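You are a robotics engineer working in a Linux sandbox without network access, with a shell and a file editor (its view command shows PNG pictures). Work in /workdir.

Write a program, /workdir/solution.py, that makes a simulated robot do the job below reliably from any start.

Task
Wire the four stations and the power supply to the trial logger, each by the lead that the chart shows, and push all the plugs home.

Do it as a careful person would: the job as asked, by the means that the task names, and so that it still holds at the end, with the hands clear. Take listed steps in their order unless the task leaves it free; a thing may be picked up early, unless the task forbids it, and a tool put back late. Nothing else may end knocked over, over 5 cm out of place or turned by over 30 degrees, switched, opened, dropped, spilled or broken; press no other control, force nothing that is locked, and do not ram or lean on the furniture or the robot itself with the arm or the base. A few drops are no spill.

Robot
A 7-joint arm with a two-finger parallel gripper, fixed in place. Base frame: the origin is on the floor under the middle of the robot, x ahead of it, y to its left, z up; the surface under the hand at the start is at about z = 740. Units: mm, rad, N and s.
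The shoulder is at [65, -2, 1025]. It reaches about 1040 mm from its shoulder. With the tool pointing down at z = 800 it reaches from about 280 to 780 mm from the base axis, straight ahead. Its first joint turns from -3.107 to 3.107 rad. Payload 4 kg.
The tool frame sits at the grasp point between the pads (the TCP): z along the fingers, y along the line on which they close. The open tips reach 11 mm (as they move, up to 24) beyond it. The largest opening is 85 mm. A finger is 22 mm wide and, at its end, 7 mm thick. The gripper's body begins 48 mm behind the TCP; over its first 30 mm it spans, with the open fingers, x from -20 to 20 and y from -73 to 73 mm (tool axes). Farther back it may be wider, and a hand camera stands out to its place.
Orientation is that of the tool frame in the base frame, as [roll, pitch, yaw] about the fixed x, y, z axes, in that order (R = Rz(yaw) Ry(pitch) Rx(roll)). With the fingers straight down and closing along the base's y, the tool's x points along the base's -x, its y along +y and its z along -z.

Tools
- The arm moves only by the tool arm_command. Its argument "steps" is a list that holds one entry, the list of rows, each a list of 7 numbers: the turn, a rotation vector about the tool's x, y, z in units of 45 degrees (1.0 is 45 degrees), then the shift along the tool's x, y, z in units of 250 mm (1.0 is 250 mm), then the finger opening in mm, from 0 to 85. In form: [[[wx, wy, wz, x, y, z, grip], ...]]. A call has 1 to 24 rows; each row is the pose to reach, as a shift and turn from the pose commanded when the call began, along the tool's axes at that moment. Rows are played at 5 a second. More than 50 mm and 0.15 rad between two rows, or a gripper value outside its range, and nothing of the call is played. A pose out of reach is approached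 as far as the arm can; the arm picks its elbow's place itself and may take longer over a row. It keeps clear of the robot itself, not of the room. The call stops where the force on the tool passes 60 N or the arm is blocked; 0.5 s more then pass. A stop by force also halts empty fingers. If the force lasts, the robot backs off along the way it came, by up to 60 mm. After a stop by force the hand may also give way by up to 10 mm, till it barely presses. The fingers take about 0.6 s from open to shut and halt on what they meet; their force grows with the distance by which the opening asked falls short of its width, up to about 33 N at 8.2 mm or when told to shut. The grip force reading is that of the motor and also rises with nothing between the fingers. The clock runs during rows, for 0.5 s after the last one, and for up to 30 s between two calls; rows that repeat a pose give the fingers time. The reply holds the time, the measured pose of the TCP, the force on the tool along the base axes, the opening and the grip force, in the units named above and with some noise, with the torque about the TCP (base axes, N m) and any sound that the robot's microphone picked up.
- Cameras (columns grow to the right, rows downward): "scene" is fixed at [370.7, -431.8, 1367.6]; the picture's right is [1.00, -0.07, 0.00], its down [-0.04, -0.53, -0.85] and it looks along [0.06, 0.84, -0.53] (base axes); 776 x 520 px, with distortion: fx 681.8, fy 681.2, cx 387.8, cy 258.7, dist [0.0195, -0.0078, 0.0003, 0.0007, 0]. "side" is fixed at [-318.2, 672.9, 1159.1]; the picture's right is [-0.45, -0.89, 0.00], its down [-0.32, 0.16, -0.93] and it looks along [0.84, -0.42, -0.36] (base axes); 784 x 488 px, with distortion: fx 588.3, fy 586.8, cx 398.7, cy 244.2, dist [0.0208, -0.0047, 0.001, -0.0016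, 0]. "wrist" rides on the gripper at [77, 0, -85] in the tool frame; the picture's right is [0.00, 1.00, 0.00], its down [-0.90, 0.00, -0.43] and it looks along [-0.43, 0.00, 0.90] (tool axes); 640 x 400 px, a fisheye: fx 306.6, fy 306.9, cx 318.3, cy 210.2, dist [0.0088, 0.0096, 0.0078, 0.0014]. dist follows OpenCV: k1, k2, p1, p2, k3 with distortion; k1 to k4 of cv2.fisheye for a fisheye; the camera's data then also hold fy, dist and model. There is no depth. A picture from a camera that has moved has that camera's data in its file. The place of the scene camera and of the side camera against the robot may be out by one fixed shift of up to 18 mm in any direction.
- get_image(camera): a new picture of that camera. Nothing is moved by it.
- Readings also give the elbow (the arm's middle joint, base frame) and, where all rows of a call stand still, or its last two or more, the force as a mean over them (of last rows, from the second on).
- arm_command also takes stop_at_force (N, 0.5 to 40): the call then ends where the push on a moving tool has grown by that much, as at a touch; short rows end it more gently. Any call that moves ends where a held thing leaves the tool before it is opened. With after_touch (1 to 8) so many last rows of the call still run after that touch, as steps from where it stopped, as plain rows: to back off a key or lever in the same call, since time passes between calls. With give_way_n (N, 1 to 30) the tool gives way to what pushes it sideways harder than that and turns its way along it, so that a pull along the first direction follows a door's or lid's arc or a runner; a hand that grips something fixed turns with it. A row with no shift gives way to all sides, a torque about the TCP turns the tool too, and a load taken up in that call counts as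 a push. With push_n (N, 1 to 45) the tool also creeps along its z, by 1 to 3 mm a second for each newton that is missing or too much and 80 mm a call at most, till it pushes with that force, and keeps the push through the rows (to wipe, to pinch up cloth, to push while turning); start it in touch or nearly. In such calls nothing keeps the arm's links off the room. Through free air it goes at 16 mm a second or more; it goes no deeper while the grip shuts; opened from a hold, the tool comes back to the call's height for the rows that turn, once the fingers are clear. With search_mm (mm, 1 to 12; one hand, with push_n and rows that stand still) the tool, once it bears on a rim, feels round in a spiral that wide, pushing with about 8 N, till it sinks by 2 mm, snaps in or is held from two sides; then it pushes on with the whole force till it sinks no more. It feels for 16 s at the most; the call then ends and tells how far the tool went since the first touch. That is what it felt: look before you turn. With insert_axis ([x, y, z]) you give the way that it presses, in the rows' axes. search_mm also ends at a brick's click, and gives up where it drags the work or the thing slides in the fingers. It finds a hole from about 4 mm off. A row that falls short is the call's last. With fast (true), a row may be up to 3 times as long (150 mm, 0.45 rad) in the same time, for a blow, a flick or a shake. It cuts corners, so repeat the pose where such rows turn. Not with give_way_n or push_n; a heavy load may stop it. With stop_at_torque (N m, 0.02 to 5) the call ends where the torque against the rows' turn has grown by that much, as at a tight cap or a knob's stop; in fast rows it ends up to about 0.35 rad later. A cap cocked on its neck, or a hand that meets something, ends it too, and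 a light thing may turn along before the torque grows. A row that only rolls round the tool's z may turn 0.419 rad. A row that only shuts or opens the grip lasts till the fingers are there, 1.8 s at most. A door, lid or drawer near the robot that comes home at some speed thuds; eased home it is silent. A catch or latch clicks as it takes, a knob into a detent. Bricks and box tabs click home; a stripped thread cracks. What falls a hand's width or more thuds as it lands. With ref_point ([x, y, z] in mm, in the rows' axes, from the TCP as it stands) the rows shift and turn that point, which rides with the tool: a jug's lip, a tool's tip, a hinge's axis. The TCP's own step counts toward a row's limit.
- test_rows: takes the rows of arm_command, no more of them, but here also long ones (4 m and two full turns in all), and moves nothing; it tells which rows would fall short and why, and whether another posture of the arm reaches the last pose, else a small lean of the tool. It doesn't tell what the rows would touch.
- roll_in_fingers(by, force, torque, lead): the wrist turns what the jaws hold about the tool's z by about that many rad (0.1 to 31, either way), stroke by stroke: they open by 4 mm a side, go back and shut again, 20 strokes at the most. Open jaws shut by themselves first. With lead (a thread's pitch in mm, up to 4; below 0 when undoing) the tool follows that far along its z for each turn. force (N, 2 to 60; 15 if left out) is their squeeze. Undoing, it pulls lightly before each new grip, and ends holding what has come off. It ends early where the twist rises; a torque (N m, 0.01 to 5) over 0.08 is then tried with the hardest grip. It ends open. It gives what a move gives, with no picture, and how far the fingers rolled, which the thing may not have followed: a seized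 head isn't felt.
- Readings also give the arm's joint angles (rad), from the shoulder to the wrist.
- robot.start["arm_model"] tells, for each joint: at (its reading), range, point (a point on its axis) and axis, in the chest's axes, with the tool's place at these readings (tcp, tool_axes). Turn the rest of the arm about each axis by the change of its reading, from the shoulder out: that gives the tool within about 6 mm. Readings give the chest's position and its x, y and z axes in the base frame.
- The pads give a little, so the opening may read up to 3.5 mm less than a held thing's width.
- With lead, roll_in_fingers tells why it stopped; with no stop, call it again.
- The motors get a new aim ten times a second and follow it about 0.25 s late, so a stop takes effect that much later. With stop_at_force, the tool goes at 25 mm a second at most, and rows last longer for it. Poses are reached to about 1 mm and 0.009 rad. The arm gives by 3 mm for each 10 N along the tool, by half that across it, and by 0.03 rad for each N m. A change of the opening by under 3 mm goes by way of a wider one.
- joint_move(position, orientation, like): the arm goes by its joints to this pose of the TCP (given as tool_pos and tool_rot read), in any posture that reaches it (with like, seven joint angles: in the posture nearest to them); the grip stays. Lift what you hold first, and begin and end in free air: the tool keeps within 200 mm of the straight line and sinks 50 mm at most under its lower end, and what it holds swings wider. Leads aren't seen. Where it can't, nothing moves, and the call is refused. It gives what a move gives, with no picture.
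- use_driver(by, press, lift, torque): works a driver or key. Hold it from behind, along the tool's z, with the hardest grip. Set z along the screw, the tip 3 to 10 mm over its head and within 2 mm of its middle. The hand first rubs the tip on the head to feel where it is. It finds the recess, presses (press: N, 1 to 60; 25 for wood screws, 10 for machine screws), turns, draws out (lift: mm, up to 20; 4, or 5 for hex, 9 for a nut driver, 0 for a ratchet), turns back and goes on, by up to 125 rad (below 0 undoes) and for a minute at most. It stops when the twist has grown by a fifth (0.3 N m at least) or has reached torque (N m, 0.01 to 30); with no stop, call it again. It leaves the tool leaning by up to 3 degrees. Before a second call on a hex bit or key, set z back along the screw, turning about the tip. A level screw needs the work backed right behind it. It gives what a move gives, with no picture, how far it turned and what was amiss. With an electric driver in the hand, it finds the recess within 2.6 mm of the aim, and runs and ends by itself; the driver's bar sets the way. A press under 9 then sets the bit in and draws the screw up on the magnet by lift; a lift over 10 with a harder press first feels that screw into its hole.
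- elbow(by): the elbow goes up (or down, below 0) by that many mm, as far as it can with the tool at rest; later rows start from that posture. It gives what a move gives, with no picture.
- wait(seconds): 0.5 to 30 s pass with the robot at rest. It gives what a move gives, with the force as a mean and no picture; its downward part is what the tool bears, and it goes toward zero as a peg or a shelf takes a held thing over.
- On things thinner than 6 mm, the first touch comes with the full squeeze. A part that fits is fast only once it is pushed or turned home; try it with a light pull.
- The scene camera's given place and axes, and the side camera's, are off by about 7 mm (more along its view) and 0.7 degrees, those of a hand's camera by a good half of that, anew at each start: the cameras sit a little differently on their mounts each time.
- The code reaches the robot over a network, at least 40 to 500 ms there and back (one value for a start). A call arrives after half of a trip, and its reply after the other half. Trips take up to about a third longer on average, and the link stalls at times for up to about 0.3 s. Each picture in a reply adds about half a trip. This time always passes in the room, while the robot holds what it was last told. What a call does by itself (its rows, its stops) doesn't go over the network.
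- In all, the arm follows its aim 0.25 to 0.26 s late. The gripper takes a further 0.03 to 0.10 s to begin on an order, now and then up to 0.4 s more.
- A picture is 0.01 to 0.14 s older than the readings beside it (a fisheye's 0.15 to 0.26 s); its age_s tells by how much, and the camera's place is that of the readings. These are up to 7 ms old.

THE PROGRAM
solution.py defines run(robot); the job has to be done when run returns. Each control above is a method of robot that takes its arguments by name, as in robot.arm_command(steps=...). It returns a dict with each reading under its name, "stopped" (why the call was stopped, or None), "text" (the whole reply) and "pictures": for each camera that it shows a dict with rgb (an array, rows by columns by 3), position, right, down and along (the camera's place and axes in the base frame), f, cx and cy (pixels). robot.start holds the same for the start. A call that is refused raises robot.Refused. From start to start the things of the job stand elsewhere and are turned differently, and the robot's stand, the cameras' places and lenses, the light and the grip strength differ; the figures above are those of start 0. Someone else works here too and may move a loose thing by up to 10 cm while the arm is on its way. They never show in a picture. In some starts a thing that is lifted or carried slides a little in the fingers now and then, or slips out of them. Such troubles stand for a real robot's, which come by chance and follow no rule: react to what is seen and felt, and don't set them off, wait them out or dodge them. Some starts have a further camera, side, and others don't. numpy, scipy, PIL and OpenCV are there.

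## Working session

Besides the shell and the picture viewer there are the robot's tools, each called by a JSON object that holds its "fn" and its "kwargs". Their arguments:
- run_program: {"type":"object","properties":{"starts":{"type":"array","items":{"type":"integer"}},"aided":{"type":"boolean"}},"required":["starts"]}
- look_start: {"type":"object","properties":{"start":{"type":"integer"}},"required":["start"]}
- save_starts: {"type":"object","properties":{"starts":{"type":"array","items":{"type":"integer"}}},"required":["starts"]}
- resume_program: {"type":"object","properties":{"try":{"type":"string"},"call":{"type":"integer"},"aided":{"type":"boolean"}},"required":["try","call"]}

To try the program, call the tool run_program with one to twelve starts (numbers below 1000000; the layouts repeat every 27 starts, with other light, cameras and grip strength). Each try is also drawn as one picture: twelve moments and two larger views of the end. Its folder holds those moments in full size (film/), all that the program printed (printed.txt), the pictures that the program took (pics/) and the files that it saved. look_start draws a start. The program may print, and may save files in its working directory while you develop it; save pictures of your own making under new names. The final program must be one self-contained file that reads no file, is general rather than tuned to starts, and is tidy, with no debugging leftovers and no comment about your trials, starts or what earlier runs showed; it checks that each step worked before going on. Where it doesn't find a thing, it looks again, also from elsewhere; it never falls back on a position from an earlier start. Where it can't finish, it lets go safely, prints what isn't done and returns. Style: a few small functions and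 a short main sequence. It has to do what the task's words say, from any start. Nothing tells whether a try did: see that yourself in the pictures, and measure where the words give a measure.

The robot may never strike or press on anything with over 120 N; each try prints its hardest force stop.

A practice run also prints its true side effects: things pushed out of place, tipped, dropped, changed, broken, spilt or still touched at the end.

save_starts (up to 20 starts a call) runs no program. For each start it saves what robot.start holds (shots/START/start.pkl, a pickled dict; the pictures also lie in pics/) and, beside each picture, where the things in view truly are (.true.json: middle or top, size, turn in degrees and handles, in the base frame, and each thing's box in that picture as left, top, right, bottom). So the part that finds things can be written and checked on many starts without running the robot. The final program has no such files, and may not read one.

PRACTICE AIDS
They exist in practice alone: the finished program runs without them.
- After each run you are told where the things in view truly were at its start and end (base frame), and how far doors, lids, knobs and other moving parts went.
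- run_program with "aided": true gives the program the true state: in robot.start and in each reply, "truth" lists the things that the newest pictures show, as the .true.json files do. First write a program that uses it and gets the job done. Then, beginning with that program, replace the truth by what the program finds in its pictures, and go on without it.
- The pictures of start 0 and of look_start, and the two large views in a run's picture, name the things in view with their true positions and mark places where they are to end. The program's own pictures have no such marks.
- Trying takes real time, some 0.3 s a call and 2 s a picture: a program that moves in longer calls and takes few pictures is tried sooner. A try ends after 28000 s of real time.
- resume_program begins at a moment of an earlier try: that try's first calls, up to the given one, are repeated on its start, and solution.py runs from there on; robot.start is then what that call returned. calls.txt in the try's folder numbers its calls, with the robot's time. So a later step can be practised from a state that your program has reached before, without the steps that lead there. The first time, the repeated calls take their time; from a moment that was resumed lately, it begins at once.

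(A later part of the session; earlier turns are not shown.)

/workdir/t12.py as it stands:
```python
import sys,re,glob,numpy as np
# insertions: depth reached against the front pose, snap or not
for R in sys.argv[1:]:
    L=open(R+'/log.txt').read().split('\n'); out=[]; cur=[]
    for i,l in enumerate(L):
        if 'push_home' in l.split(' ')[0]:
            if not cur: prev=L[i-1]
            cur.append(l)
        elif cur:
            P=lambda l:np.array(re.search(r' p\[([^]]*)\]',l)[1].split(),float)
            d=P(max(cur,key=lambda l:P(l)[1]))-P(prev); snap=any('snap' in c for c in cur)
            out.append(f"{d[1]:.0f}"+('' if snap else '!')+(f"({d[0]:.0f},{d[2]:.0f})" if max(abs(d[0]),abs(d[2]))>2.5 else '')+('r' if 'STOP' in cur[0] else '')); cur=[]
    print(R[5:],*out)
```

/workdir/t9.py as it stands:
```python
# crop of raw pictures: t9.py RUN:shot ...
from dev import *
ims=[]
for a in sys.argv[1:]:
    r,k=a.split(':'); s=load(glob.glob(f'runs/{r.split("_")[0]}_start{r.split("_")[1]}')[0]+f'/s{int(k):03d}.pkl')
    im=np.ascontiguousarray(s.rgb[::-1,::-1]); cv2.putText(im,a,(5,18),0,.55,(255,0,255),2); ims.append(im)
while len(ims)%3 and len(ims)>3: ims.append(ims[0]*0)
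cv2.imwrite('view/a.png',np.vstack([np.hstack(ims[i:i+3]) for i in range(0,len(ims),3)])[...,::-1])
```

{"fn": "run_program", "kwargs": {"starts": [270,272,274,278,279,280,285,289,290,291,293,295]}}

```text
start 270: the program ran to its end; ended at 757 s after 259 calls; force stops 0; side effects: none; picture: runs/019_start270/film.png
truly, at the start (base frame, mm): red lead middle [260.0, 497.0, 742.0]; red plug middle [349.0, 365.0, 747.0], turned -139.0 degrees; red plug middle [376.0, 389.0, 747.0], turned -139.0 degrees; yellow lead middle [234.0, 637.0, 742.0]; yellow plug middle [310.0, 498.0, 747.0], turned -145.0 degrees; yellow plug middle [340.0, 519.0, 747.0], turned -145.0 degrees; green lead middle [186.0, 429.0, 742.0]; green plug middle [297.0, 315.0, 747.0], turned -129.0 degrees; green plug middle [320.0, 343.0, 747.0], turned -129.0 degrees; blue lead middle [474.0, 123.0, 742.0]; blue plug middle [362.0, 221.0, 746.0], turned 42.0 degrees; blue plug middle [389.0, 245.0, 746.0], turned 41.0 degrees; white lead middle [677.0, 163.0, 742.0]; white plug middle [558.0, 240.0, 747.0], turned 64.0 degrees; white plug middle [573.0, 272.0, 747.0], turned 64.0 degrees
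truly, at the end (base frame, mm): red lead middle [231.0, 458.0, 757.0]; red plug middle [274.0, 634.0, 780.0], turned -45.0 degrees; red plug middle [385.0, 428.0, 780.0], turned -45.0 degrees; yellow lead middle [259.0, 394.0, 757.0]; yellow plug middle [414.0, 399.0, 780.0], turned -45.0 degrees; yellow plug middle [344.0, 563.0, 780.0], turned -45.0 degrees; green lead middle [452.0, 204.0, 758.0]; green plug middle [631.0, 277.0, 780.0], turned -45.0 degrees; green plug middle [442.0, 371.0, 780.0], turned -45.0 degrees; blue lead middle [569.0, 194.0, 767.0]; blue plug middle [464.0, 333.0, 780.0], turned -37.0 degrees; blue plug middle [693.0, 199.0, 780.0], turned -48.0 degrees; white lead middle [557.0, 126.0, 758.0]; white plug middle [491.0, 306.0, 780.0], turned -43.0 degrees; white plug middle [765.0, 128.0, 780.0], turned -45.0 degrees; wiring chart middle [705.0, 558.0, 873.0], turned -52.0 degrees
All ten plugs are home.

start 272: the program ran to its end; ended at 776 s after 283 calls; force stops 0; side effects: none; picture: runs/019_start272/film.png
truly, at the start (base frame, mm): red lead middle [368.0, 348.0, 742.0]; red plug middle [480.0, 236.0, 747.0], turned -129.0 degrees; red plug middle [502.0, 264.0, 747.0], turned -129.0 degrees; yellow lead middle [307.0, 492.0, 742.0]; yellow plug middle [419.0, 380.0, 747.0], turned -129.0 degrees; yellow plug middle [442.0, 408.0, 747.0], turned -129.0 degrees; green lead middle [282.0, 292.0, 742.0]; green plug middle [404.0, 189.0, 747.0], turned -124.0 degrees; green plug middle [424.0, 219.0, 747.0], turned -124.0 degrees; blue lead middle [642.0, -14.0, 742.0]; blue plug middle [519.0, 69.0, 746.0], turned 49.0 degrees; blue plug middle [543.0, 96.0, 746.0], turned 49.0 degrees; white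 lead middle [700.0, 75.0, 742.0]; white plug middle [567.0, 141.0, 747.0], turned 57.0 degrees; white plug middle [587.0, 171.0, 747.0], turned 57.0 degrees
truly, at the end (base frame, mm): red lead middle [336.0, 352.0, 756.0]; red plug middle [380.0, 528.0, 780.0], turned -45.0 degrees; red plug middle [491.0, 322.0, 780.0], turned -45.0 degrees; yellow lead middle [365.0, 290.0, 756.0]; yellow plug middle [520.0, 293.0, 780.0], turned -45.0 degrees; yellow plug middle [450.0, 458.0, 780.0], turned -46.0 degrees; green lead middle [558.0, 98.0, 758.0]; green plug middle [737.0, 171.0, 780.0], turned -45.0 degrees; green plug middle [548.0, 265.0, 780.0], turned -45.0 degrees; blue lead middle [607.0, 57.0, 757.0]; blue plug middle [568.0, 228.0, 780.0], turned -43.0 degrees; blue plug middle [799.0, 92.0, 781.0], turned -46.0 degrees; white lead middle [717.0, 48.0, 759.0]; white plug middle [871.0, 22.0, 781.0], turned -45.0 degrees; white plug middle [597.0, 200.0, 780.0], turned -43.0 degrees; wiring chart middle [747.0, 521.0, 873.0], turned -49.0 degrees
All ten plugs are home.

start 274: the program ran to its end; ended at 756 s after 257 calls; force stops 0; side effects: none; picture: runs/019_start274/film.png
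truly, at the start (base frame, mm): red lead middle [221.0, 450.0, 743.0]; red plug middle [316.0, 322.0, 747.0], turned -137.0 degrees; red plug middle [341.0, 348.0, 747.0], turned -136.0 degrees; yellow lead middle [188.0, 546.0, 743.0]; yellow plug middle [298.0, 434.0, 747.0], turned -129.0 degrees; yellow plug middle [322.0, 461.0, 747.0], turned -128.0 degrees; green lead middle [178.0, 391.0, 742.0]; green plug middle [265.0, 257.0, 747.0], turned -141.0 degrees; green plug middle [293.0, 280.0, 747.0], turned -141.0 degrees; blue lead middle [514.0, 58.0, 742.0]; blue plug middle [388.0, 136.0, 746.0], turned 61.0 degrees; blue plug middle [413.0, 166.0, 746.0], turned 50.0 degrees; white lead middle [624.0, 57.0, 742.0]; white plug middle [533.0, 174.0, 747.0], turned 29.0 degrees; white plug middle [566.0, 194.0, 747.0], turned 31.0 degrees
truly, at the end (base frame, mm): red lead middle [250.0, 354.0, 759.0]; red plug middle [385.0, 357.0, 780.0], turned -45.0 degrees; red plug middle [274.0, 563.0, 780.0], turned -45.0 degrees; yellow lead middle [252.0, 360.0, 756.0]; yellow plug middle [414.0, 329.0, 780.0], turned -45.0 degrees; yellow plug middle [344.0, 493.0, 780.0], turned -45.0 degrees; green lead middle [452.0, 134.0, 758.0]; green plug middle [631.0, 206.0, 780.0], turned -45.0 degrees; green plug middle [442.0, 300.0, 780.0], turned -45.0 degrees; blue lead middle [526.0, 121.0, 766.0]; blue plug middle [463.0, 264.0, 780.0], turned -41.0 degrees; blue plug middle [694.0, 129.0, 780.0], turned -45.0 degrees; white lead middle [557.0, 57.0, 756.0]; white plug middle [491.0, 236.0, 780.0], turned -44.0 degrees; white plug middle [765.0, 58.0, 780.0], turned -45.0 degrees; wiring chart middle [638.0, 565.0, 873.0], turned -61.0 degrees
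All ten plugs are home.

start 278: the program ran to its end; ended at 732 s after 263 calls; force stops 0; side effects: none; picture: runs/019_start278/film.png
truly, at the start (base frame, mm): red lead middle [298.0, 385.0, 742.0]; red plug middle [392.0, 257.0, 747.0], turned -137.0 degrees; red plug middle [419.0, 281.0, 747.0], turned -137.0 degrees; yellow lead middle [248.0, 533.0, 742.0]; yellow plug middle [330.0, 397.0, 747.0], turned -142.0 degrees; yellow plug middle [358.0, 419.0, 747.0], turned -142.0 degrees; green lead middle [242.0, 306.0, 742.0]; green plug middle [355.0, 193.0, 747.0], turned -128.0 degrees; green plug middle [377.0, 222.0, 747.0], turned -128.0 degrees; blue lead middle [541.0, 15.0, 742.0]; blue plug middle [423.0, 105.0, 746.0], turned 46.0 degrees; blue plug middle [448.0, 131.0, 746.0], turned 46.0 degrees; white lead middle [600.0, 127.0, 742.0]; white plug middle [461.0, 179.0, 747.0], turned 62.0 degrees; white plug middle [478.0, 211.0, 747.0], turned 62.0 degrees; wiring chart middle [623.0, 563.0, 873.0], turned -55.0 degrees
truly, at the end (base frame, mm): red lead middle [266.0, 352.0, 756.0]; red plug middle [309.0, 528.0, 780.0], turned -45.0 degrees; red plug middle [421.0, 322.0, 780.0], turned -45.0 degrees; yellow lead middle [296.0, 287.0, 755.0]; yellow plug middle [449.0, 293.0, 780.0], turned -45.0 degrees; yellow plug middle [380.0, 457.0, 780.0], turned -44.0 degrees; green lead middle [487.0, 99.0, 758.0]; green plug middle [666.0, 171.0, 780.0], turned -45.0 degrees; green plug middle [477.0, 265.0, 780.0], turned -45.0 degrees; blue lead middle [537.0, 58.0, 756.0]; blue plug middle [499.0, 228.0, 780.0], turned -42.0 degrees; blue plug middle [729.0, 93.0, 779.0], turned -45.0 degrees; white lead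 middle [653.0, 68.0, 757.0]; white plug middle [800.0, 23.0, 780.0], turned -46.0 degrees; white plug middle [526.0, 201.0, 780.0], turned -46.0 degrees; wiring chart middle [623.0, 563.0, 873.0], turned -55.0 degrees
All ten plugs are home.

start 279: the program ran to its end; ended at 775 s after 268 calls; force stops 0; side effects: none; picture: runs/019_start279/film.png
truly, at the start (base frame, mm): red lead middle [367.0, 379.0, 742.0]; red plug middle [462.0, 255.0, 747.0], turned -144.0 degrees; red plug middle [491.0, 277.0, 747.0], turned -144.0 degrees; yellow lead middle [327.0, 500.0, 742.0]; yellow plug middle [429.0, 378.0, 747.0], turned -133.0 degrees; yellow plug middle [454.0, 405.0, 747.0], turned -133.0 degrees; green lead middle [270.0, 328.0, 742.0]; green plug middle [373.0, 206.0, 747.0], turned -134.0 degrees; green plug middle [398.0, 232.0, 747.0], turned -134.0 degrees; blue lead middle [643.0, 28.0, 742.0]; blue plug middle [509.0, 92.0, 746.0], turned 57.0 degrees; blue plug middle [528.0, 122.0, 746.0], turned 57.0 degrees; white lead middle [748.0, 38.0, 742.0]; white plug middle [650.0, 150.0, 747.0], turned 34.0 degrees; white plug middle [680.0, 170.0, 747.0], turned 34.0 degrees
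truly, at the end (base frame, mm): red lead middle [337.0, 355.0, 756.0]; red plug middle [380.0, 528.0, 780.0], turned -45.0 degrees; red plug middle [491.0, 322.0, 780.0], turned -45.0 degrees; yellow lead middle [365.0, 289.0, 755.0]; yellow plug middle [520.0, 293.0, 780.0], turned -45.0 degrees; yellow plug middle [450.0, 458.0, 780.0], turned -45.0 degrees; green lead middle [557.0, 99.0, 758.0]; green plug middle [737.0, 171.0, 780.0], turned -46.0 degrees; green plug middle [548.0, 265.0, 780.0], turned -45.0 degrees; blue lead middle [641.0, 88.0, 767.0]; blue plug middle [569.0, 229.0, 780.0], turned -45.0 degrees; blue plug middle [800.0, 93.0, 780.0], turned -45.0 degrees; white lead middle [670.0, 20.0, 755.0]; white plug middle [597.0, 200.0, 780.0], turned -45.0 degrees; white plug middle [870.0, 22.0, 780.0], turned -46.0 degrees; wiring chart middle [769.0, 543.0, 873.0], turned -51.0 degrees
All ten plugs are home.

start 280: the program ran to its end; ended at 691 s after 257 calls; force stops 0; side effects: none; picture: runs/019_start280/film.png
truly, at the start (base frame, mm): red lead middle [352.0, 444.0, 742.0]; red plug middle [466.0, 332.0, 747.0], turned -128.0 degrees; red plug middle [488.0, 361.0, 747.0], turned -128.0 degrees; yellow lead middle [325.0, 576.0, 742.0]; yellow plug middle [422.0, 450.0, 747.0], turned -136.0 degrees; yellow plug middle [448.0, 475.0, 747.0], turned -136.0 degrees; green lead middle [298.0, 362.0, 742.0]; green plug middle [411.0, 250.0, 747.0], turned -128.0 degrees; green plug middle [433.0, 279.0, 747.0], turned -128.0 degrees; blue lead middle [616.0, 40.0, 742.0]; blue plug middle [513.0, 147.0, 746.0], turned 37.0 degrees; blue plug middle [541.0, 168.0, 746.0], turned 37.0 degrees; white lead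 middle [755.0, 105.0, 742.0]; white plug middle [651.0, 210.0, 747.0], turned 38.0 degrees; white plug middle [679.0, 232.0, 747.0], turned 38.0 degrees
truly, at the end (base frame, mm): red lead middle [336.0, 423.0, 757.0]; red plug middle [380.0, 599.0, 780.0], turned -45.0 degrees; red plug middle [491.0, 392.0, 780.0], turned -45.0 degrees; yellow lead middle [365.0, 359.0, 757.0]; yellow plug middle [520.0, 364.0, 780.0], turned -45.0 degrees; yellow plug middle [450.0, 528.0, 780.0], turned -45.0 degrees; green lead middle [558.0, 169.0, 757.0]; green plug middle [737.0, 242.0, 780.0], turned -45.0 degrees; green plug middle [548.0, 336.0, 780.0], turned -45.0 degrees; blue lead middle [643.0, 153.0, 763.0]; blue plug middle [570.0, 298.0, 780.0], turned -38.0 degrees; blue plug middle [799.0, 162.0, 780.0], turned -45.0 degrees; white lead middle [664.0, 90.0, 756.0]; white plug middle [597.0, 271.0, 780.0], turned -44.0 degrees; white plug middle [870.0, 93.0, 780.0], turned -45.0 degrees; wiring chart middle [803.0, 564.0, 873.0], turned -59.0 degrees
All ten plugs are home.

start 285: the program ran to its end; ended at 818 s after 278 calls; force stops 0; side effects: none; picture: runs/019_start285/film.png
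truly, at the start (base frame, mm): red lead middle [288.0, 376.0, 743.0]; red plug middle [389.0, 252.0, 747.0], turned -137.0 degrees; red plug middle [412.0, 279.0, 747.0], turned -135.0 degrees; yellow lead middle [282.0, 521.0, 742.0]; yellow plug middle [352.0, 384.0, 747.0], turned -157.0 degrees; yellow plug middle [385.0, 398.0, 747.0], turned -157.0 degrees; green lead middle [282.0, 329.0, 743.0]; green plug middle [350.0, 184.0, 747.0], turned -149.0 degrees; green plug middle [381.0, 205.0, 747.0], turned -146.0 degrees; blue lead middle [511.0, -21.0, 741.0]; blue plug middle [423.0, 99.0, 746.0], turned 29.0 degrees; blue plug middle [455.0, 117.0, 746.0], turned 29.0 degrees; white lead middle [607.0, 87.0, 742.0]; white plug middle [482.0, 167.0, 747.0], turned 50.0 degrees; white plug middle [506.0, 195.0, 747.0], turned 50.0 degrees
truly, at the end (base frame, mm): red lead middle [262.0, 348.0, 756.0]; red plug middle [309.0, 528.0, 780.0], turned -45.0 degrees; red plug middle [421.0, 322.0, 780.0], turned -45.0 degrees; yellow lead middle [301.0, 280.0, 756.0]; yellow plug middle [449.0, 293.0, 780.0], turned -45.0 degrees; yellow plug middle [380.0, 457.0, 780.0], turned -45.0 degrees; green lead middle [462.0, 131.0, 757.0]; green plug middle [666.0, 171.0, 780.0], turned -45.0 degrees; green plug middle [477.0, 265.0, 780.0], turned -45.0 degrees; blue lead middle [534.0, 60.0, 757.0]; blue plug middle [498.0, 229.0, 780.0], turned -45.0 degrees; blue plug middle [728.0, 92.0, 780.0], turned -46.0 degrees; white lead middle [646.0, 50.0, 760.0]; white plug middle [800.0, 22.0, 780.0], turned -45.0 degrees; white plug middle [527.0, 201.0, 780.0], turned -44.0 degrees; two-way radio middle [435.0, 930.0, 832.0], turned -35.0 degrees
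All ten plugs are home.

start 289: the program ran to its end; ended at 714 s after 260 calls; force stops 0; side effects: none; picture: runs/019_start289/film.png
truly, at the start (base frame, mm): red lead middle [276.0, 544.0, 742.0]; red plug middle [370.0, 415.0, 747.0], turned -138.0 degrees; red plug middle [396.0, 440.0, 747.0], turned -138.0 degrees; yellow lead middle [390.0, 479.0, 744.0]; yellow plug middle [462.0, 342.0, 747.0], turned -115.0 degrees; yellow plug middle [477.0, 375.0, 747.0], turned -115.0 degrees; green lead middle [196.0, 475.0, 742.0]; green plug middle [310.0, 363.0, 747.0], turned -128.0 degrees; green plug middle [332.0, 391.0, 747.0], turned -128.0 degrees; blue lead middle [625.0, 105.0, 744.0]; blue plug middle [489.0, 179.0, 746.0], turned 57.0 degrees; blue plug middle [519.0, 197.0, 747.0], turned 61.0 degrees; white lead middle [590.0, 97.0, 743.0]; white plug middle [554.0, 240.0, 747.0], turned 13.0 degrees; white plug middle [591.0, 246.0, 747.0], turned 13.0 degrees
truly, at the end (base frame, mm): red lead middle [296.0, 455.0, 758.0]; red plug middle [344.0, 634.0, 780.0], turned -45.0 degrees; red plug middle [456.0, 428.0, 780.0], turned -45.0 degrees; yellow lead middle [364.0, 488.0, 759.0]; yellow plug middle [415.0, 564.0, 780.0], turned -45.0 degrees; yellow plug middle [484.0, 400.0, 780.0], turned -45.0 degrees; green lead middle [523.0, 205.0, 757.0]; green plug middle [701.0, 277.0, 780.0], turned -45.0 degrees; green plug middle [513.0, 371.0, 780.0], turned -45.0 degrees; blue lead middle [646.0, 189.0, 766.0]; blue plug middle [533.0, 335.0, 780.0], turned -44.0 degrees; blue plug middle [764.0, 199.0, 780.0], turned -47.0 degrees; white lead middle [621.0, 133.0, 757.0]; white plug middle [561.0, 307.0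, 781.0], turned -45.0 degrees; white plug middle [834.0, 128.0, 780.0], turned -47.0 degrees; wiring chart middle [785.0, 602.0, 873.0], turned -28.0 degrees
All ten plugs are home.

start 290: the program ran to its end; ended at 948 s after 292 calls; force stops 0; side effects: none; picture: runs/019_start290/film.png
truly, at the start (base frame, mm): red lead middle [296.0, 458.0, 744.0]; red plug middle [419.0, 365.0, 747.0], turned -118.0 degrees; red plug middle [444.0, 391.0, 747.0], turned -119.0 degrees; yellow lead middle [312.0, 602.0, 742.0]; yellow plug middle [409.0, 476.0, 747.0], turned -136.0 degrees; yellow plug middle [435.0, 501.0, 747.0], turned -136.0 degrees; green lead middle [324.0, 460.0, 745.0]; green plug middle [357.0, 311.0, 747.0], turned -154.0 degrees; green plug middle [404.0, 317.0, 747.0], turned -145.0 degrees; blue lead middle [671.0, 84.0, 742.0]; blue plug middle [540.0, 155.0, 746.0], turned 54.0 degrees; blue plug middle [561.0, 184.0, 746.0], turned 54.0 degrees; white lead middle [716.0, 142.0, 742.0]; white plug middle [617.0, 253.0, 747.0], turned 35.0 degrees; white plug middle [647.0, 273.0, 747.0], turned 35.0 degrees
truly, at the end (base frame, mm): red lead middle [292.0, 437.0, 756.0]; red plug middle [456.0, 428.0, 780.0], turned -45.0 degrees; red plug middle [344.0, 634.0, 780.0], turned -45.0 degrees; yellow lead middle [329.0, 395.0, 757.0]; yellow plug middle [484.0, 400.0, 780.0], turned -45.0 degrees; yellow plug middle [415.0, 564.0, 780.0], turned -45.0 degrees; green lead middle [544.0, 204.0, 756.0]; green plug middle [701.0, 277.0, 780.0], turned -45.0 degrees; green plug middle [513.0, 371.0, 780.0], turned -45.0 degrees; blue lead middle [583.0, 160.0, 758.0]; blue plug middle [533.0, 335.0, 780.0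], turned -45.0 degrees; blue plug middle [764.0, 199.0, 780.0], turned -47.0 degrees; white lead middle [637.0, 147.0, 765.0]; white plug middle [835.0, 128.0, 780.0], turned -46.0 degrees; white plug middle [561.0, 306.0, 781.0], turned -43.0 degrees; wiring chart middle [657.0, 657.0, 873.0], turned -50.0 degrees
All ten plugs are home.

start 291: the program ran to its end; ended at 858 s after 289 calls; force stops 0; side effects: none; picture: runs/019_start291/film.png
truly, at the start (base frame, mm): red lead middle [319.0, 406.0, 743.0]; red plug middle [421.0, 287.0, 747.0], turned -134.0 degrees; red plug middle [449.0, 310.0, 747.0], turned -131.0 degrees; yellow lead middle [446.0, 468.0, 742.0]; yellow plug middle [577.0, 426.0, 747.0], turned -131.0 degrees; yellow plug middle [600.0, 454.0, 747.0], turned -131.0 degrees; green lead middle [229.0, 454.0, 743.0]; green plug middle [305.0, 311.0, 747.0], turned -146.0 degrees; green plug middle [317.0, 328.0, 747.0], turned -154.0 degrees; blue lead middle [661.0, 38.0, 742.0]; blue plug middle [518.0, 79.0, 746.0], turned 67.0 degrees; blue plug middle [532.0, 113.0, 746.0], turned 67.0 degrees; white lead middle [733.0, 81.0, 742.0]; white plug middle [609.0, 163.0, 747.0], turned 50.0 degrees; white plug middle [632.0, 190.0, 747.0], turned 50.0 degrees
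truly, at the end (base frame, mm): red lead middle [287.0, 372.0, 755.0]; red plug middle [456.0, 357.0, 780.0], turned -45.0 degrees; red plug middle [344.0, 564.0, 780.0], turned -45.0 degrees; yellow lead middle [345.0, 342.0, 761.0]; yellow plug middle [484.0, 329.0, 780.0], turned -45.0 degrees; yellow plug middle [415.0, 493.0, 780.0], turned -45.0 degrees; green lead middle [519.0, 137.0, 758.0]; green plug middle [701.0, 206.0, 780.0], turned -45.0 degrees; green plug middle [513.0, 301.0, 780.0], turned -45.0 degrees; blue lead middle [571.0, 93.0, 757.0]; blue plug middle [534.0, 262.0, 780.0], turned -40.0 degrees; blue plug middle [763.0, 128.0, 781.0], turned -48.0 degrees; white lead middle [626.0, 56.0, 756.0]; white plug middle [562.0, 236.0, 780.0], turned -43.0 degrees; white plug middle [835.0, 57.0, 780.0], turned -45.0 degrees; wiring chart middle [753.0, 557.0, 873.0], turned -54.0 degrees
All ten plugs are home.

start 293: the program ran to its end; ended at 939 s after 334 calls; force stops 0; side effects: none; picture: runs/019_start293/film.png
truly, at the start (base frame, mm): red lead middle [272.0, 409.0, 742.0]; red plug middle [363.0, 284.0, 747.0], turned -146.0 degrees; red plug middle [393.0, 304.0, 747.0], turned -146.0 degrees; yellow lead middle [241.0, 549.0, 742.0]; yellow plug middle [331.0, 418.0, 747.0], turned -139.0 degrees; yellow plug middle [358.0, 441.0, 747.0], turned -139.0 degrees; green lead middle [193.0, 376.0, 742.0]; green plug middle [282.0, 244.0, 747.0], turned -139.0 degrees; green plug middle [309.0, 268.0, 747.0], turned -139.0 degrees; blue lead middle [496.0, 47.0, 742.0]; blue plug middle [378.0, 138.0, 746.0], turned 45.0 degrees; blue plug middle [404.0, 163.0, 746.0], turned 45.0 degrees; white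 lead middle [529.0, 124.0, 742.0]; white plug middle [414.0, 218.0, 747.0], turned 44.0 degrees; white plug middle [439.0, 243.0, 747.0], turned 44.0 degrees
truly, at the end (base frame, mm): red lead middle [228.0, 385.0, 756.0]; red plug middle [274.0, 564.0, 780.0], turned -45.0 degrees; red plug middle [385.0, 357.0, 780.0], turned -45.0 degrees; yellow lead middle [259.0, 324.0, 755.0]; yellow plug middle [414.0, 329.0, 780.0], turned -45.0 degrees; yellow plug middle [344.0, 492.0, 780.0], turned -45.0 degrees; green lead middle [454.0, 133.0, 758.0]; green plug middle [631.0, 206.0, 780.0], turned -45.0 degrees; green plug middle [442.0, 300.0, 780.0], turned -45.0 degrees; blue lead middle [505.0, 91.0, 764.0]; blue plug middle [463.0, 262.0, 780.0], turned -40.0 degrees; blue plug middle [693.0, 127.0, 780.0], turned -45.0 degrees; white lead middle [555.0, 56.0, 756.0]; white plug middle [490.0, 236.0, 780.0], turned -45.0 degrees; white plug middle [765.0, 58.0, 780.0], turned -45.0 degrees; two-way radio middle [400.0, 965.0, 832.0], turned -35.0 degrees
All ten plugs are home.

start 295: the program ran to its end; ended at 1474 s after 428 calls; force stops 0; side effects: none; picture: runs/019_start295/film.png
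truly, at the start (base frame, mm): red lead middle [254.0, 466.0, 742.0]; red plug middle [362.0, 349.0, 747.0], turned -131.0 degrees; red plug middle [385.0, 376.0, 747.0], turned -131.0 degrees; yellow lead middle [279.0, 590.0, 742.0]; yellow plug middle [366.0, 456.0, 747.0], turned -140.0 degrees; yellow plug middle [394.0, 479.0, 747.0], turned -140.0 degrees; green lead middle [226.0, 396.0, 742.0]; green plug middle [330.0, 275.0, 747.0], turned -133.0 degrees; green plug middle [354.0, 301.0, 747.0], turned -133.0 degrees; blue lead middle [526.0, 96.0, 742.0]; blue plug middle [413.0, 193.0, 746.0], turned 42.0 degrees; blue plug middle [440.0, 217.0, 746.0], turned 42.0 degrees; white lead middle [681.0, 143.0, 742.0]; white plug middle [537.0, 180.0, 747.0], turned 69.0 degrees; white plug middle [550.0, 213.0, 747.0], turned 69.0 degrees
truly, at the end (base frame, mm): red lead middle [257.0, 401.0, 757.0]; red plug middle [421.0, 392.0, 780.0], turned -45.0 degrees; red plug middle [309.0, 599.0, 780.0], turned -45.0 degrees; yellow lead middle [289.0, 370.0, 758.0]; yellow plug middle [449.0, 364.0, 780.0], turned -45.0 degrees; yellow plug middle [380.0, 528.0, 780.0], turned -45.0 degrees; green lead middle [487.0, 170.0, 757.0]; green plug middle [666.0, 242.0, 780.0], turned -45.0 degrees; green plug middle [477.0, 336.0, 780.0], turned -45.0 degrees; blue lead middle [542.0, 142.0, 762.0]; blue plug middle [727.0, 164.0, 780.0], turned -48.0 degrees; blue plug middle [498.0, 300.0, 781.0], turned -45.0 degrees; white lead middle [590.0, 93.0, 755.0]; white plug middle [526.0, 271.0, 780.0], turned -44.0 degrees; white plug middle [800.0, 93.0, 780.0], turned -46.0 degrees; wiring chart middle [699.0, 526.0, 873.0], turned -25.0 degrees
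All ten plugs are home.
```

```bash
cd /workdir; python3 sm.py runs/019*; python3 t12.py runs/019*; grep -c ' pop' runs/019*/log.txt | grep -v ':0'; grep -h 'STOP\|stopped' runs/019*/log.txt | grep -E 'let_go|carry|draw_out' | cut -c1-150
```

```text
== 019_start270 wl[15,7] wP[8,19] bl[15,7] bR[15,7] gF[15,-7] gl[15,7] rT[15,-7] rl[15,7] yl[15,-7] 
   605s yR #41(-139,71,68,0.84) G10,0 L43 => yellow brought into the open yR[15,-7] 
    => All tens are home. 756s
== 019_start272 wP[15,-7] wl[15,13] bl[15,7] 
   246s bR #23(113,-77,117,0.64) G2,0 L43 => blue brought into the open bR[15,7] gF[15,-7] rT[15,-7] gl[15,7] rl[15,7] yl[15,-7] 
   649s yR #45(-137,72,71,0.84) G10,0 L61 => yellow brought into the open yR[15,-7] 
    => All tens are home. 775s
== 019_start274 wP[8,0] wl[15,-7] bl[15,-7] bR[15,7] gF[15,-7] gl[15,7] rT rl[15,7] 
   549s yl #40(-198,8,35,0.66) G8,-7 L33 => yellow brought into the open yl[15,-7] yR[15,-7] 
    => All tens are home. 755s
== 019_start278 wP[15,-7] wl[8,13] bl[15,7] bR[15,-7] gF[15,-7] gl[15,-7] rT rl[15,7] yl[15,-7] 
   611s yR #41(-145,77,70,0.86) G2,0 L61 => yellow brought into the open yR[15,-7] OUT FORCE -6.67797 #48 
    => All tens are home. 732s
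== 019_start279 wl[15,7] wP[15,7] bl[15,7] bR[15,-7] gF gl[15,7] rT[15,-7] rl[22,-7] yl[15,-7] 
   642s yR #41(-138,70,67,0.83) G10,0 L49 => yellow brought into the open yR 
    => All tens are home. 773s
== 019_start280 wP[15,7] wl[15,7] bl[15,7] bR[15,7] gF[15,-7] gl[15,7] rT[15,-7] rl[22,-7] yl[15,-7] 
   569s yR #40(-143,74,71,0.85) G10,0 L43 => yellow brought into the open yR[15,-7] 
    => All tens are home. 690s
== 019_start285 wP[15,7] 
   132s wl #16(71,-35,-176,0.93) G8,19 => white is not rightly in the fingers (gap 0.1 mm) bl[15,7] bR[15,-7] wl[15,13] gF[15,-7] gl[15,-7] rl[15,-13] rT yl[15,-7] 
   661s yR #43(-142,68,58,0.83) G2,0 L43 => yellow brought into the open yR[15,-7] 
    => All tens are home. 816s
== 019_start289 wP[15,-7] bl[15,7] bR[15,-7] 
   241s wl #22(43,-8,141,0.5) G2,0 L127 => white brought into the open wl[15,-7] gF[15,-7] rT[15,-7] yR[15,-7] gl[8,0] yl[8,-19] rl[15,7] OUT DATA -6.632648 #48 
    => All tens are home. 714s
== 019_start290 bR[15,-7] bl[15,-7] gF[15,-7] gl 
   355s wP #29(163,21,170,0.92) G2,0 L73 => white brought into the open wl[15,7] 
   536s rT #36(-44,-41,123,0.71) G8,-19 => red brought into the open rT[15,-7] wP[15,7] rl[15,-7] yl[15,-7] yR[15,13] OUT FORCE -9.73037 #59 
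    => All tens are home. 946s
== 019_start291 wP[8,0] bl[15,7] wl[15,7] 
   262s bR #22(121,-63,92,0.88) G2,0 L61 => blue brought into the open bR[15,-7] gF[8,-19] gl rT[15,7] 
   599s rl #40(59,-58,47,0.62) G2,0 L43 => red brought into the open rl[15,-7] yR[8,0] yl[2,7] 
    => All tens are home. 857s
== 019_start293 wP[15,7] wl[15,-7] bl[15,7] 
   241s bR #22(34,-84,164,0.73) G15,7 => fingers did not get down beside the lead 
   278s bR #25(30,-83,164,0.77) G2,0 L43 => blue brought into the open bR[15,7] gF[15,-7] gl[15,7] rT rl[15,-7] yl[15,-7] 
   711s yR #48(-143,78,68,0.83) G2,0 L55 => yellow brought into the open 
   765s yR #52(-228,-18,107,0.81) G15,-7 => yellow did not go into ROTARY yR[15,-7] 
    => All tens are home. 938s
== 019_start295 wP[15,-7] 
   139s wl => hand was stopped on its way 
   166s wl #18(320,-33,172,0.93) G15,0 => white brought into the open wl[15,-7] 
   295s bl #25(56,-150,177,0.87) G15,7 => blue did not go into DATA gF[15,-7] 
   485s bR #31(-1,-77,115,0.64) G15,0 L13 => fingers did not get down beside the lead rT[15,-13] rl[15,-7] 
   702s bR #40(-15,-75,134,0.61) G10,0 L42 => blue brought into the open gl[15,-13] 
   851s bl #47(-136,-102,-176,0.85) G15,0 => blue did not go into DATA bR 
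   1031s bl #54(16,-55,152,0.58) G8,0 L13 => blue is not rightly in the fingers (gap 7.2 mm) 
   1066s bl #57(5,-53,163,0.52) G2,0 L37 => blue brought into the open bl[15,7] yl[15,-7] 
   1314s yR #67(-147,63,73,0.86) G10,0 L43 => yellow brought into the open yR[15,-7] 
    => All tens are home. 1472s
019_start270 23 25 23 22 44 44 45 44 45 46
019_start272 24 24 22 23 46 46 44 46 47 44(-2,-3)
019_start274 25 25 23 24 47 46 46 47 47 46
019_start278 27 28 25 27 45 46 45 44 45 45(0,-3)
019_start279 26 23 24 24 44 46 45 45 46 45
019_start280 24 25 22 22 44 45 44 45 45 46
019_start285 27 25 24 27 47 45 46 45 46 45
019_start289 25 26 25 25 46 46 44 46 46 47
019_start290 25 24 46 45 25(3,1) 46 25 47 46 45
019_start291 26 23(4,1) 27 25 45 46 46 44 45 44
019_start293 26 24 25 23 44 46 43 45 43 36! 43(1,-3)
019_start295 26 24 24! 46 45 46 44 22! 24 23 46 46
runs/019_start295/log.txt:1
move<let_go<transfer<wire_next t498 p[-304.5   50.9   65.5] a[90.  14.1 -0.1] F[-0.2 -1.3 -0.7] gap 20.9 q[ 0.5  1.1 -1.1  1.5 -1.9 -1.1 -1.1]   stopp
move<let_go<transfer<wire_next t588 p[-79.8 -16.3  66.4] a[90.  14.2 -0.1] F[ 0.6 -0.7 -0.2] gap 21.5 q[-0.   1.1 -1.2  1.8 -1.8 -0.9 -0.9]   stopped 
move<let_go<transfer<wire_next t746 p[-205.2   49.3   65. ] a[89.7 18.7 -0.1] F[-1.1 -0.2 -0.2] gap 20.9 q[ 0.3  1.  -1.   1.7 -1.8 -0.9 -1.1]   stopp
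move<let_go<transfer<wire_next t747 p[-210.5   48.    65.2] a[89.3 18.9  0.2] F[ 1.  -0.4  0. ] gap 21.1 q[ 0.3  1.  -1.   1.7 -1.8 -0.9 -1.1]   stopp
move<let_go<transfer<wire_next t476 p[-305.4   51.8   64.5] a[90.2 14.6  0.1] F[0.2 0.9 0.2] gap 20.6 q[ 0.7  1.1 -1.1  1.5  1.3  1.1  1.8]   stopped 
move<let_go<transfer<wire_next t477 p[-305.2   51.8   64.7] a[90.2 14.6  0.1] F[-0.6 -1.4  0.4] gap 20.6 q[ 0.7  1.1 -1.1  1.5  1.3  1.1  1.8]   stopp
move<let_go<transfer<wire_next t689 p[-204.3   51.2   67.3] a[90.1 14.4  0.2] F[ 0.1 -0.8  0.5] gap 20.8 q[ 0.5  1.  -1.1  1.7  1.3  1.   1.9]   stopp
move<let_go<transfer<wire_next t158 p[ 80.5 -12.6  68.2] a[90.2  7.3  0.1] F[-0.4 -0.2 -0.3] gap 21.9 q[-0.3  1.2 -1.4  1.7 -1.8 -1.3 -0.6]   stopped 
move<let_go<transfer<wire_next t702 p[-204.7   49.5   68.8] a[90.2 18.1 -0.3] F[ 1.1 -1.1 -0.8] gap 20.7 q[ 0.3  1.1 -1.3  1.8 -1.6 -1.1 -1.3]   stopp
move<let_go<transfer<wire_next t703 p[-199.6   42.9   69.2] a[90.2 18.2 -0.4] F[-2.1 -0.6  1.3] gap 20.7 q[ 0.3  1.1 -1.3  1.8 -1.6 -1.1 -1.3]   stopp
move<let_go<transfer<wire_next t119 p[401.4  50.9  67.2] a[89.8 14.6 -0.3] F[ 0.2 -0.5  0.3] gap 21.0 q[-0.3  1.5 -1.6  0.7 -1.7 -1.4  0.4]   stopped 
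move<let_go<transfer<wire_next t869 p[-204.9   48.4   67.1] a[90.2 19.5 -0.2] F[ 1.2  0.5 -0.2] gap 20.7 q[ 0.5  1.  -1.1  1.8  1.4  0.9  1.7]   stopp
move<let_go<transfer<wire_next t870 p[-202.2   48.4   66.4] a[90.2 19.4 -0.1] F[ 0.9 -1.6  1.1] gap 20.7 q[ 0.5  1.  -1.1  1.8  1.4  0.9  1.7]   stopp
move<let_go<transfer<wire_next t872 p[-203.    48.5   86.3] a[90.2 19.  -0.2] F[-0.8 -2.8  2.1] gap 20.7 q[ 0.5  1.  -1.1  1.8  1.4  0.9  1.8]   stopp
```

```bash
cd /workdir; python3 sm.py runs/019_start295 130 175; echo; python3 sm.py runs/019_start295 295 400 | grep -v 'go<travel'; echo;  python3 sm.py runs/019_start295 851 960 | grep -v 'go<travel'; grep ' pop' runs/019_start295/log.txt | cut -c1-150; python3 sm.py runs/019_start293 862 876;
```

```text
move<go<travel<look t131 p[169.4 -68.1 228.6] a[89.6 -0. 0.2] F[0.6 0.3 0.6] gap 84.8 
SHOT 14 look<find_loose
move<go<travel<look t139 p[-167.5 -67.1 233.8] a[90. -0.2 0.2] F[-0.5 -0.1 -0.3] gap 84.8 
SHOT 15 look<find_loose
LOOSE r(-101,-78,5,0.90) r(-103,-42,5,0.89) y(-174,3,-4,0.91) y(-170,39,-4,0.90) g(-71,-153,2,0.91) g(-72,-117,3,0.90) b(57,-115,177,0.90) b(55,-151,1
move<go<travel<look t152 p[317.2 42.8 176.9] a[90.2 0.3 -0.7] F[-0.3 0.6 0. ] gap 84.8 
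PRINT will try again: the hand was stopped on its way
set_grip<let_go t154 p[317.2 43.2 177.3] a[90.2 0.4 -0.4] F[-0.2 -0. -0.1] gap 84.8 
move<let_go t156 p[316.5 43.7 199.3] a[90.2 0.4 -0.4] F[-0.4 -0.2 -0.9] gap 84.8 
move<go<travel<look t158 p[171.8 -68. 231.8] a[90.1 -0.1 -0.1] F[-0.4 -0.6 -0.2] gap 84.8 
SHOT 16 look<find_loose
move<go<travel<look t166 p[-170.3 -65. 230.2] a[90. -0.2 -0. ] F[-0.5 -0.2 -0.4] gap 84.8 
SHOT 17 look<find_loose
LOOSE r(-100,-78,5,0.90) r(-103,-42,5,0.88) y(-170,39,-5,0.91) y(-174,3,-3,0.91) g(-72,-117,2,0.91) g(-70,-153,2,0.90) b(55,-150,177,0.90) b(57,-114,1

SHOT 24 look<find_loose
LOOSE r(-100,-78,5,0.89) r(-103,-42,5,0.88) y(-174,3,-4,0.91) y(-171,39,-5,0.90) g(-71,-153,2,0.92) g(-72,-117,3,0.89) b(55,-150,177,0.90) b(57,-115,1
SHOT 25 look<inspect<inspect
INSPECT blue [55.7 -150.5 6. ] 177 0.87 cable 36 err 
GRIP [63.7 -153.8 28.8] [176.5 15. 7. ] [-1.9 0. 24.3] True 0.2 17
move<pick t317 p[65.8 -152.4 46.3] a[176.6 15. 6.8] F[-0.5 0.2 -0.6] gap 24.4 
move<settle<pick t318 p[63.4 -154.6 44. ] a[176.3 15. 7.1] F[0.6 -0.1 -0.1] gap 24.4 
move<settle<pick t319 p[63.3 -154.3 44.9] a[176.3 15. 7.1] F[-0.6 1. 0.2] gap 24.4 
move<pick t321 p[63.3 -153.2 28.5] a[176.8 15. 7. ] F[0.8 -0.4 1.5] gap 24.4 
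set_grip<pick t323 p[63.5 -153.6 28.4] a[176.8 15. 7. ] F[-0.2 -1.7 3.2] gap 18.2 
move<go<carry t326 p[65.5 -155.6 83.3] a[176.8 15. 7. ] F[0.3 -0.4 0. ] gap 18.2 
move<go<carry t332 p[37.2 -46.9 84.8] a[90.2 15. 0.2] F[0.2 0.5 0.4] gap 18.2 
move t333 p[39.2 -46.9 63.3] a[89.8 15. 0.2] F[0.2 -0.1 -0.9] gap 18.2 
move<settle t335 p[40.7 -45.5 63.2] a[90.3 14.8 -0.3] F[0.1 0.8 -0.1] gap 18.2 
move<settle t336 p[40.3 -47.1 63. ] a[89.9 15.1 0.2] F[0.5 -0.4 0. ] gap 17.5 
move<push_home t338 p[39.3 -30.5 62.6] a[89.9 15.1 0.2] F[-0.4 -0. 0.7] gap 17.5 STOP 7: force; the commanded pos
push_home t356 p[39.8 -24.5 63.2] a[90.7 12.7 0.2] F[-0.1 -7.7 1.1] gap 17.1 [4.3, 3.6, 0.4] 
move<push_home t358 p[39.6 -23.2 62.8] a[90.2 13.3 -0. ] F[0.3 -0.8 -0.5] gap 17.1 STOP 5: force; the commanded pos
move<push_home t360 p[39.6 -23.2 62.7] a[89.9 13.5 -0.1] F[-2.2 -24.6 9. ] gap 17.1 
move t362 p[39.4 -29.3 61.4] a[90.2 15.6 -0.1] F[-0.2 7.9 -2.2] gap 17.1 
move<go<carry<put_down t366 p[38.5 -36. 113.6] a[90.1 15.1 -0.1] F[-0.5 -0.2 0. ] gap 17.1 pop 
move<go<carry<put_down t369 p[-0.7 -89.6 113. ] a[90.1 15.1 -0.1] F[0.8 0.5 -0.1] gap 17.1 
move<put_down t373 p[0.8 -91.6 40.3] a[90.1 15.1 -0.1] F[0.5 -0.5 1.3] gap 17.1 STOP 9: force; the commanded pos
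set_grip<let_go<put_down t375 p[0.4 -90.6 40.3] a[90. 14.7 0.2] F[0. 0. 0.1] gap 24.0 
move<let_go<put_down t379 p[1.6 -91.2 104.3] a[90. 14.7 0.2] F[0.2 1.5 -0.3] gap 24.0 
PRINT will try again: the blue plug did not go into DATA
set_grip<let_go t380 p[1.5 -91.4 103.8] a[90.1 14.7 0.2] F[-0.3 0. -0.2] gap 24.0 
move<let_go t382 p[1.7 -90.3 124.6] a[90. 14.7 0.2] F[-0.8 -0.5 0.3] gap 24.0 
SHOT 26 look<find_loose
SHOT 27 look<find_loose
LOOSE r(-100,-78,5,0.90) r(-103,-42,5,0.89) y(-171,39,-4,0.91) y(-174,3,-4,0.91) g(-71,-153,2,0.91) g(-72,-117,3,0.90) b(9,-79,91,0.74) b(-5,-78,95,0.

SHOT 46 look<find_loose
LOOSE y(-174,3,-4,0.91) y(-171,39,-4,0.89) b(-135,-101,-174,0.90) b(-29,-13,162,0.79) -> blue DATA
SHOT 47 look<inspect<inspect
INSPECT blue [-135.5 -101.5 6. ] -176 0.85 cable 36 err 
GRIP [-127.9 -101. 26.6] [-176.1 15. 0. ] [-1.9 -0. 21.9] True 0.8 17
REPOSE travel<pick t880 p[-0.3 -100.3 270.3] a[90.3 15.2 -0.1] F[-0.8 -0.4 1.2] gap 85.0 
move<pick t887 p[-126.3 -101.4 44. ] a[-176.4 15.1 0.3] F[-0.4 -0.4 -0.5] gap 24.0 
move<settle<pick t888 p[-128.8 -101. 42. ] a[-176. 14.9 -0.1] F[-0.4 0.4 0.4] gap 24.0 
move<settle<pick t889 p[-128.5 -101.2 43. ] a[-176. 14.8 -0.1] F[-0.2 -0.2 -0.1] gap 24.0 
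move<pick t891 p[-129.7 -101.1 27.3] a[-176. 15.1 0.3] F[-0.1 -0.4 -0.5] gap 24.0 
set_grip<pick t893 p[-129.2 -101.9 27.7] a[-176.2 15.1 0.3] F[-0.1 0. 0. ] gap 16.7 
move<go<carry t897 p[-129.5 -101.7 91.4] a[-176.2 15.1 0.3] F[0. -0.3 0.9] gap 16.7 
move<go<carry t905 p[42.1 -43.5 95.3] a[89.9 15.1 -0.3] F[0. -0.8 0.9] gap 17.3 
move t908 p[37.9 -45.2 60.7] a[90. 14.9 0.5] F[0.2 -0.6 0.6] gap 17.3 
move<settle t909 p[40.1 -44.2 61.2] a[90. 15.1 -0.3] F[0.3 0.8 0.1] gap 17.3 
move<settle t910 p[40.4 -45.4 62.5] a[90. 15.1 -0.3] F[-0.1 0.3 -0.9] gap 17.3 
move<push_home t912 p[39.7 -28. 61.7] a[90. 14.9 0.5] F[-0.4 -1.4 1. ] gap 17.3 STOP 7: force; the commanded pos
push_home t921 p[39.9 -25.4 64. ] a[90.5 15.1 -0.6] F[-0.7 -7.9 1.9] gap 16.7 [1.6, 1.5, 2.1] STOP 3: it sank and bears again, or is held from two sid
move<push_home t923 p[39.8 -24.1 64.2] a[90.8 14.4 -0.5] F[-0.4 -0.3 -0.4] gap 16.7 STOP 5: force; the commanded pos
move<push_home t926 p[39.4 -23.2 64.2] a[90.1 13.9 -0.1] F[-0.7 -2. -0.6] gap 16.7 STOP 5: force; the commanded pos
move t927 p[38.3 -45.2 63.6] a[90. 13.7 -0. ] F[-0.1 0.4 -0.6] gap 16.7 
move<go<carry<put_down t930 p[38.7 -44.9 84.8] a[90. 13.7 -0. ] F[-0.4 -0.3 -0.6] gap 16.7 
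move<go<carry<put_down t936 p[160. -68.7 86.2] a[90.1 14.9 -0.2] F[0.6 0.6 -0.5] gap 16.7 
move<put_down t940 p[161.7 -73. 27.7] a[90.1 15.1 0.1] F[0.4 0.3 0.4] gap 16.7 
set_grip<let_go<put_down t941 p[161.8 -72.9 27.6] a[90. 15.1 0.2] F[-0. 0.1 0. ] gap 24.2 
move<let_go<put_down t945 p[160.3 -72.9 105.8] a[90. 15.1 0.2] F[-0.1 0.3 -0.1] gap 23.7 
PRINT will try again: the blue plug did not go into DATA
set_grip<let_go t947 p[160.1 -73. 105.5] a[90. 15.1 0.2] F[0.3 -0. -0.1] gap 23.7 
move<let_go t949 p[160.7 -72.2 124.9] a[90. 15.1 0.2] F[-1.1 -0.2 -0.2] gap 23.7 
SHOT 48 look<find_loose
SHOT 49 look<find_loose
LOOSE y(-174,3,-4,0.91) y(-170,39,-4,0.90) b(-4,-48,129,0.92) b(169,-54,55,0.92) -> blue READER
move<go<carry<put_down t366 p[ 38.5 -36.  113.6] a[90.1 15.1 -0.1] F[-0.5 -0.2  0. ] gap 17.1 q[ 0.1  0.7 -0.7  1.8 -2.4 -0.6 -0.4] pop  
move<push_home t863 p[-204. 34.6 59.3] a[90.1 20. 0.2] F[-0.9 2.6 -1. ] gap 13.9 STOP 9: force; the commanded pos
move<push_home t865 p[-204. 42.1 59.2] a[90.2 19.5 0.2] F[3.1 -19.2 5.2] gap 13.9 snap 
set_grip<let_go t867 p[-203.9 42.6 59. ] a[90.2 19.5 0.2] F[-0.1 -0.2 0. ] gap 20.7 
move<let_go t869 p[-204.9 48.4 67.1] a[90.2 19.5 -0.2] F[1.2 0.5 -0.2] gap 20.7 STOP 2: force; the commanded pos
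move<let_go t870 p[-202.2 48.4 66.4] a[90.2 19.4 -0.1] F[0.9 -1.6 1.1] gap 20.7 STOP 2: force; the commanded pos
move<let_go t872 p[-203. 48.5 86.3] a[90.2 19. -0.2] F[-0.8 -2.8 2.1] gap 20.7 STOP 3: force; the commanded pos
move<let_go t874 p[-209.4 24.3 85.7] a[90.3 19.7 -0.3] F[0.4 -0.2 -0.3] gap 20.7 
move<let_go t876 p[-209.4 24.8 123.6] a[90.2 19.7 -0.3] F[0.1 0.2 1. ] gap 20.7 
PRINT yellow plug is home in ROTARY
```

```bash
cd /workdir; python3 sm.py runs/019_start285 132 160; python3 sm.py runs/019_start293 765 830 | grep -v 'go<travel'; python3 t9.py 019_295:15 019_295:18 019_295:25 019_295:26 019_295:47 019_295:49 019_285:16 019_285:17 019_293:52
```

```text
move<go<travel<look t132 p[-170.8 -67.1 231.3] a[89.9 0.1 -0.1] F[0.4 -0.1 -0.3] gap 85.2 
SHOT 15 look<find_loose
LOOSE r(-63,-74,0,0.87) r(-66,-40,2,0.85) y(-169,29,-20,0.91) y(-183,-5,-20,0.90) g(-42,-148,-14,0.87) g(-35,-113,-10,0.85) b(78,-161,164,0.90) b(89,-
move<go<travel<look t142 p[68.1 43.6 182.4] a[90.1 0.1 -0.2] F[-0.1 -0.1 -1.2] gap 85.2 
SHOT 16 look<inspect<inspect
INSPECT white [70.7 -34.7 7. ] -176 0.93 cable 36 err 
GRIP [76.7 -42.3 30.2] [-176.1 8. 19. ] [-2. 0. 25.1] True 0.8 14
move<go<travel<pick t148 p[77.4 -42.4 105.8] a[-176.2 7.8 18.9] F[-0.3 0.3 -0.2] gap 21.0 
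move<pick t152 p[77.3 -41.8 47.1] a[-175.7 8.1 18.9] F[-0.3 -0.8 -0.5] gap 21.0 
move<settle<pick t152 p[76.4 -42.8 46.3] a[-176.2 7.9 18.9] F[0.5 -0.2 0.5] gap 21.0 
move<pick t154 p[76.5 -42.6 30.1] a[-176.3 8.1 19. ] F[1.1 -0. 0.3] gap 21.3 
set_grip<pick t156 p[76.3 -42.5 30. ] a[-176.3 8.1 19. ] F[-0.2 -0.1 -0. ] gap 0.1 
PRINT will try again: the white plug is not rightly in the fingers (gap 0.1 mm)
set_grip<let_go t158 p[76.3 -42.5 30. ] a[-176.3 8.1 19. ] F[-0. -0.2 0.1] gap 8.0 
SHOT 51 look<find_loose
LOOSE y(-229,-18,107,0.86) -> yellow ROTARY
SHOT 52 look<inspect<inspect
INSPECT yellow [-228.2 -18.2 7. ] 107 0.81 cable 36 err 
GRIP [-223.3 -24.9 28.6] [107.2 15. -7. ] [-1.9 -0. 23. ] False 0.3 14
move<pick t780 p[-225.1 -24.2 42.5] a[107.1 14.9 -7.1] F[-0.4 -0.1 0.6] gap 21.3 
move<settle<pick t781 p[-222.8 -24.7 45. ] a[107.1 15. -7.1] F[1.4 -1.1 -0.5] gap 21.3 
move<pick t782 p[-223.8 -24.3 29.4] a[107. 14.9 -7.1] F[-0.6 0.7 0.3] gap 21.3 
set_grip<pick t784 p[-223.8 -24.3 29.8] a[107.1 15. -7.1] F[0.3 0.1 0.6] gap 14.2 
move<go<carry t787 p[-224.3 -26.8 85.4] a[107.1 15. -7.1] F[0.4 0.1 -0.4] gap 14.2 
move<go<carry t789 p[-203.6 2.2 84.2] a[90.3 15.1 0.4] F[0.1 -0.4 -0.2] gap 14.2 
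move t791 p[-205.5 0.3 63.4] a[89.8 15.1 -0.3] F[-0.4 -0.4 -0.4] gap 14.2 
move<push_home t793 p[-204.5 18. 62.8] a[89.8 14.7 0.1] F[-0. -0.4 0.3] gap 14.2 STOP 7: force; the commanded pos
push_home t796 p[-204.4 27. 64.4] a[89.3 14.5 0.8] F[1.8 -6. 1.8] gap 14.2 [6.0, 5.9, 1.2] STOP 3: it sank and bears again, or is held from two sides;
move<push_home t798 p[-204. 31.8 64.4] a[89.5 14.2 0.3] F[-0.1 0.6 -1.4] gap 14.2 STOP 6: force; the commanded pos
move<push_home t801 p[-204. 35.9 62.2] a[90. 15. 0.5] F[0.1 1.8 -4.1] gap 14.2 STOP 8: force; the commanded pos
move t803 p[-204.3 -1.1 64.8] a[90.4 15.1 0.1] F[-0.2 0.1 0.3] gap 14.2 
move<go<carry<put_down t805 p[-204.9 -1.3 86.8] a[90.4 15. 0.1] F[-0.4 -0.3 0.3] gap 14.2 
move<go<carry<put_down t807 p[-180.4 -34.3 86.3] a[89.9 15.2 0.1] F[0.6 -0.7 -0.1] gap 14.2 
move<put_down t810 p[-179.5 -33.8 29.5] a[90. 15.1 0.1] F[-0.4 -0.1 -0.4] gap 14.2 
set_grip<let_go<put_down t812 p[-179.7 -33.8 29.9] a[89.9 14.9 -0.1] F[-0.3 0.1 -0.2] gap 20.7 
move<let_go<put_down t816 p[-179.3 -34.1 105. ] a[89.9 15. -0.1] F[-0.1 -0.4 0.2] gap 20.7 
PRINT will try again: the yellow plug did not go into ROTARY
set_grip<let_go t817 p[-179.3 -34.1 105.1] a[89.9 14.9 -0.1] F[0. -0. -0.2] gap 20.7 
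move<let_go t819 p[-178.7 -34.3 124.8] a[90. 15. -0.1] F[0.5 -0.6 -0.7] gap 20.7 
SHOT 53 look<find_loose
SHOT 54 look<find_loose
LOOSE y(-180,-26,90,0.85) -> yellow ROTARY
```

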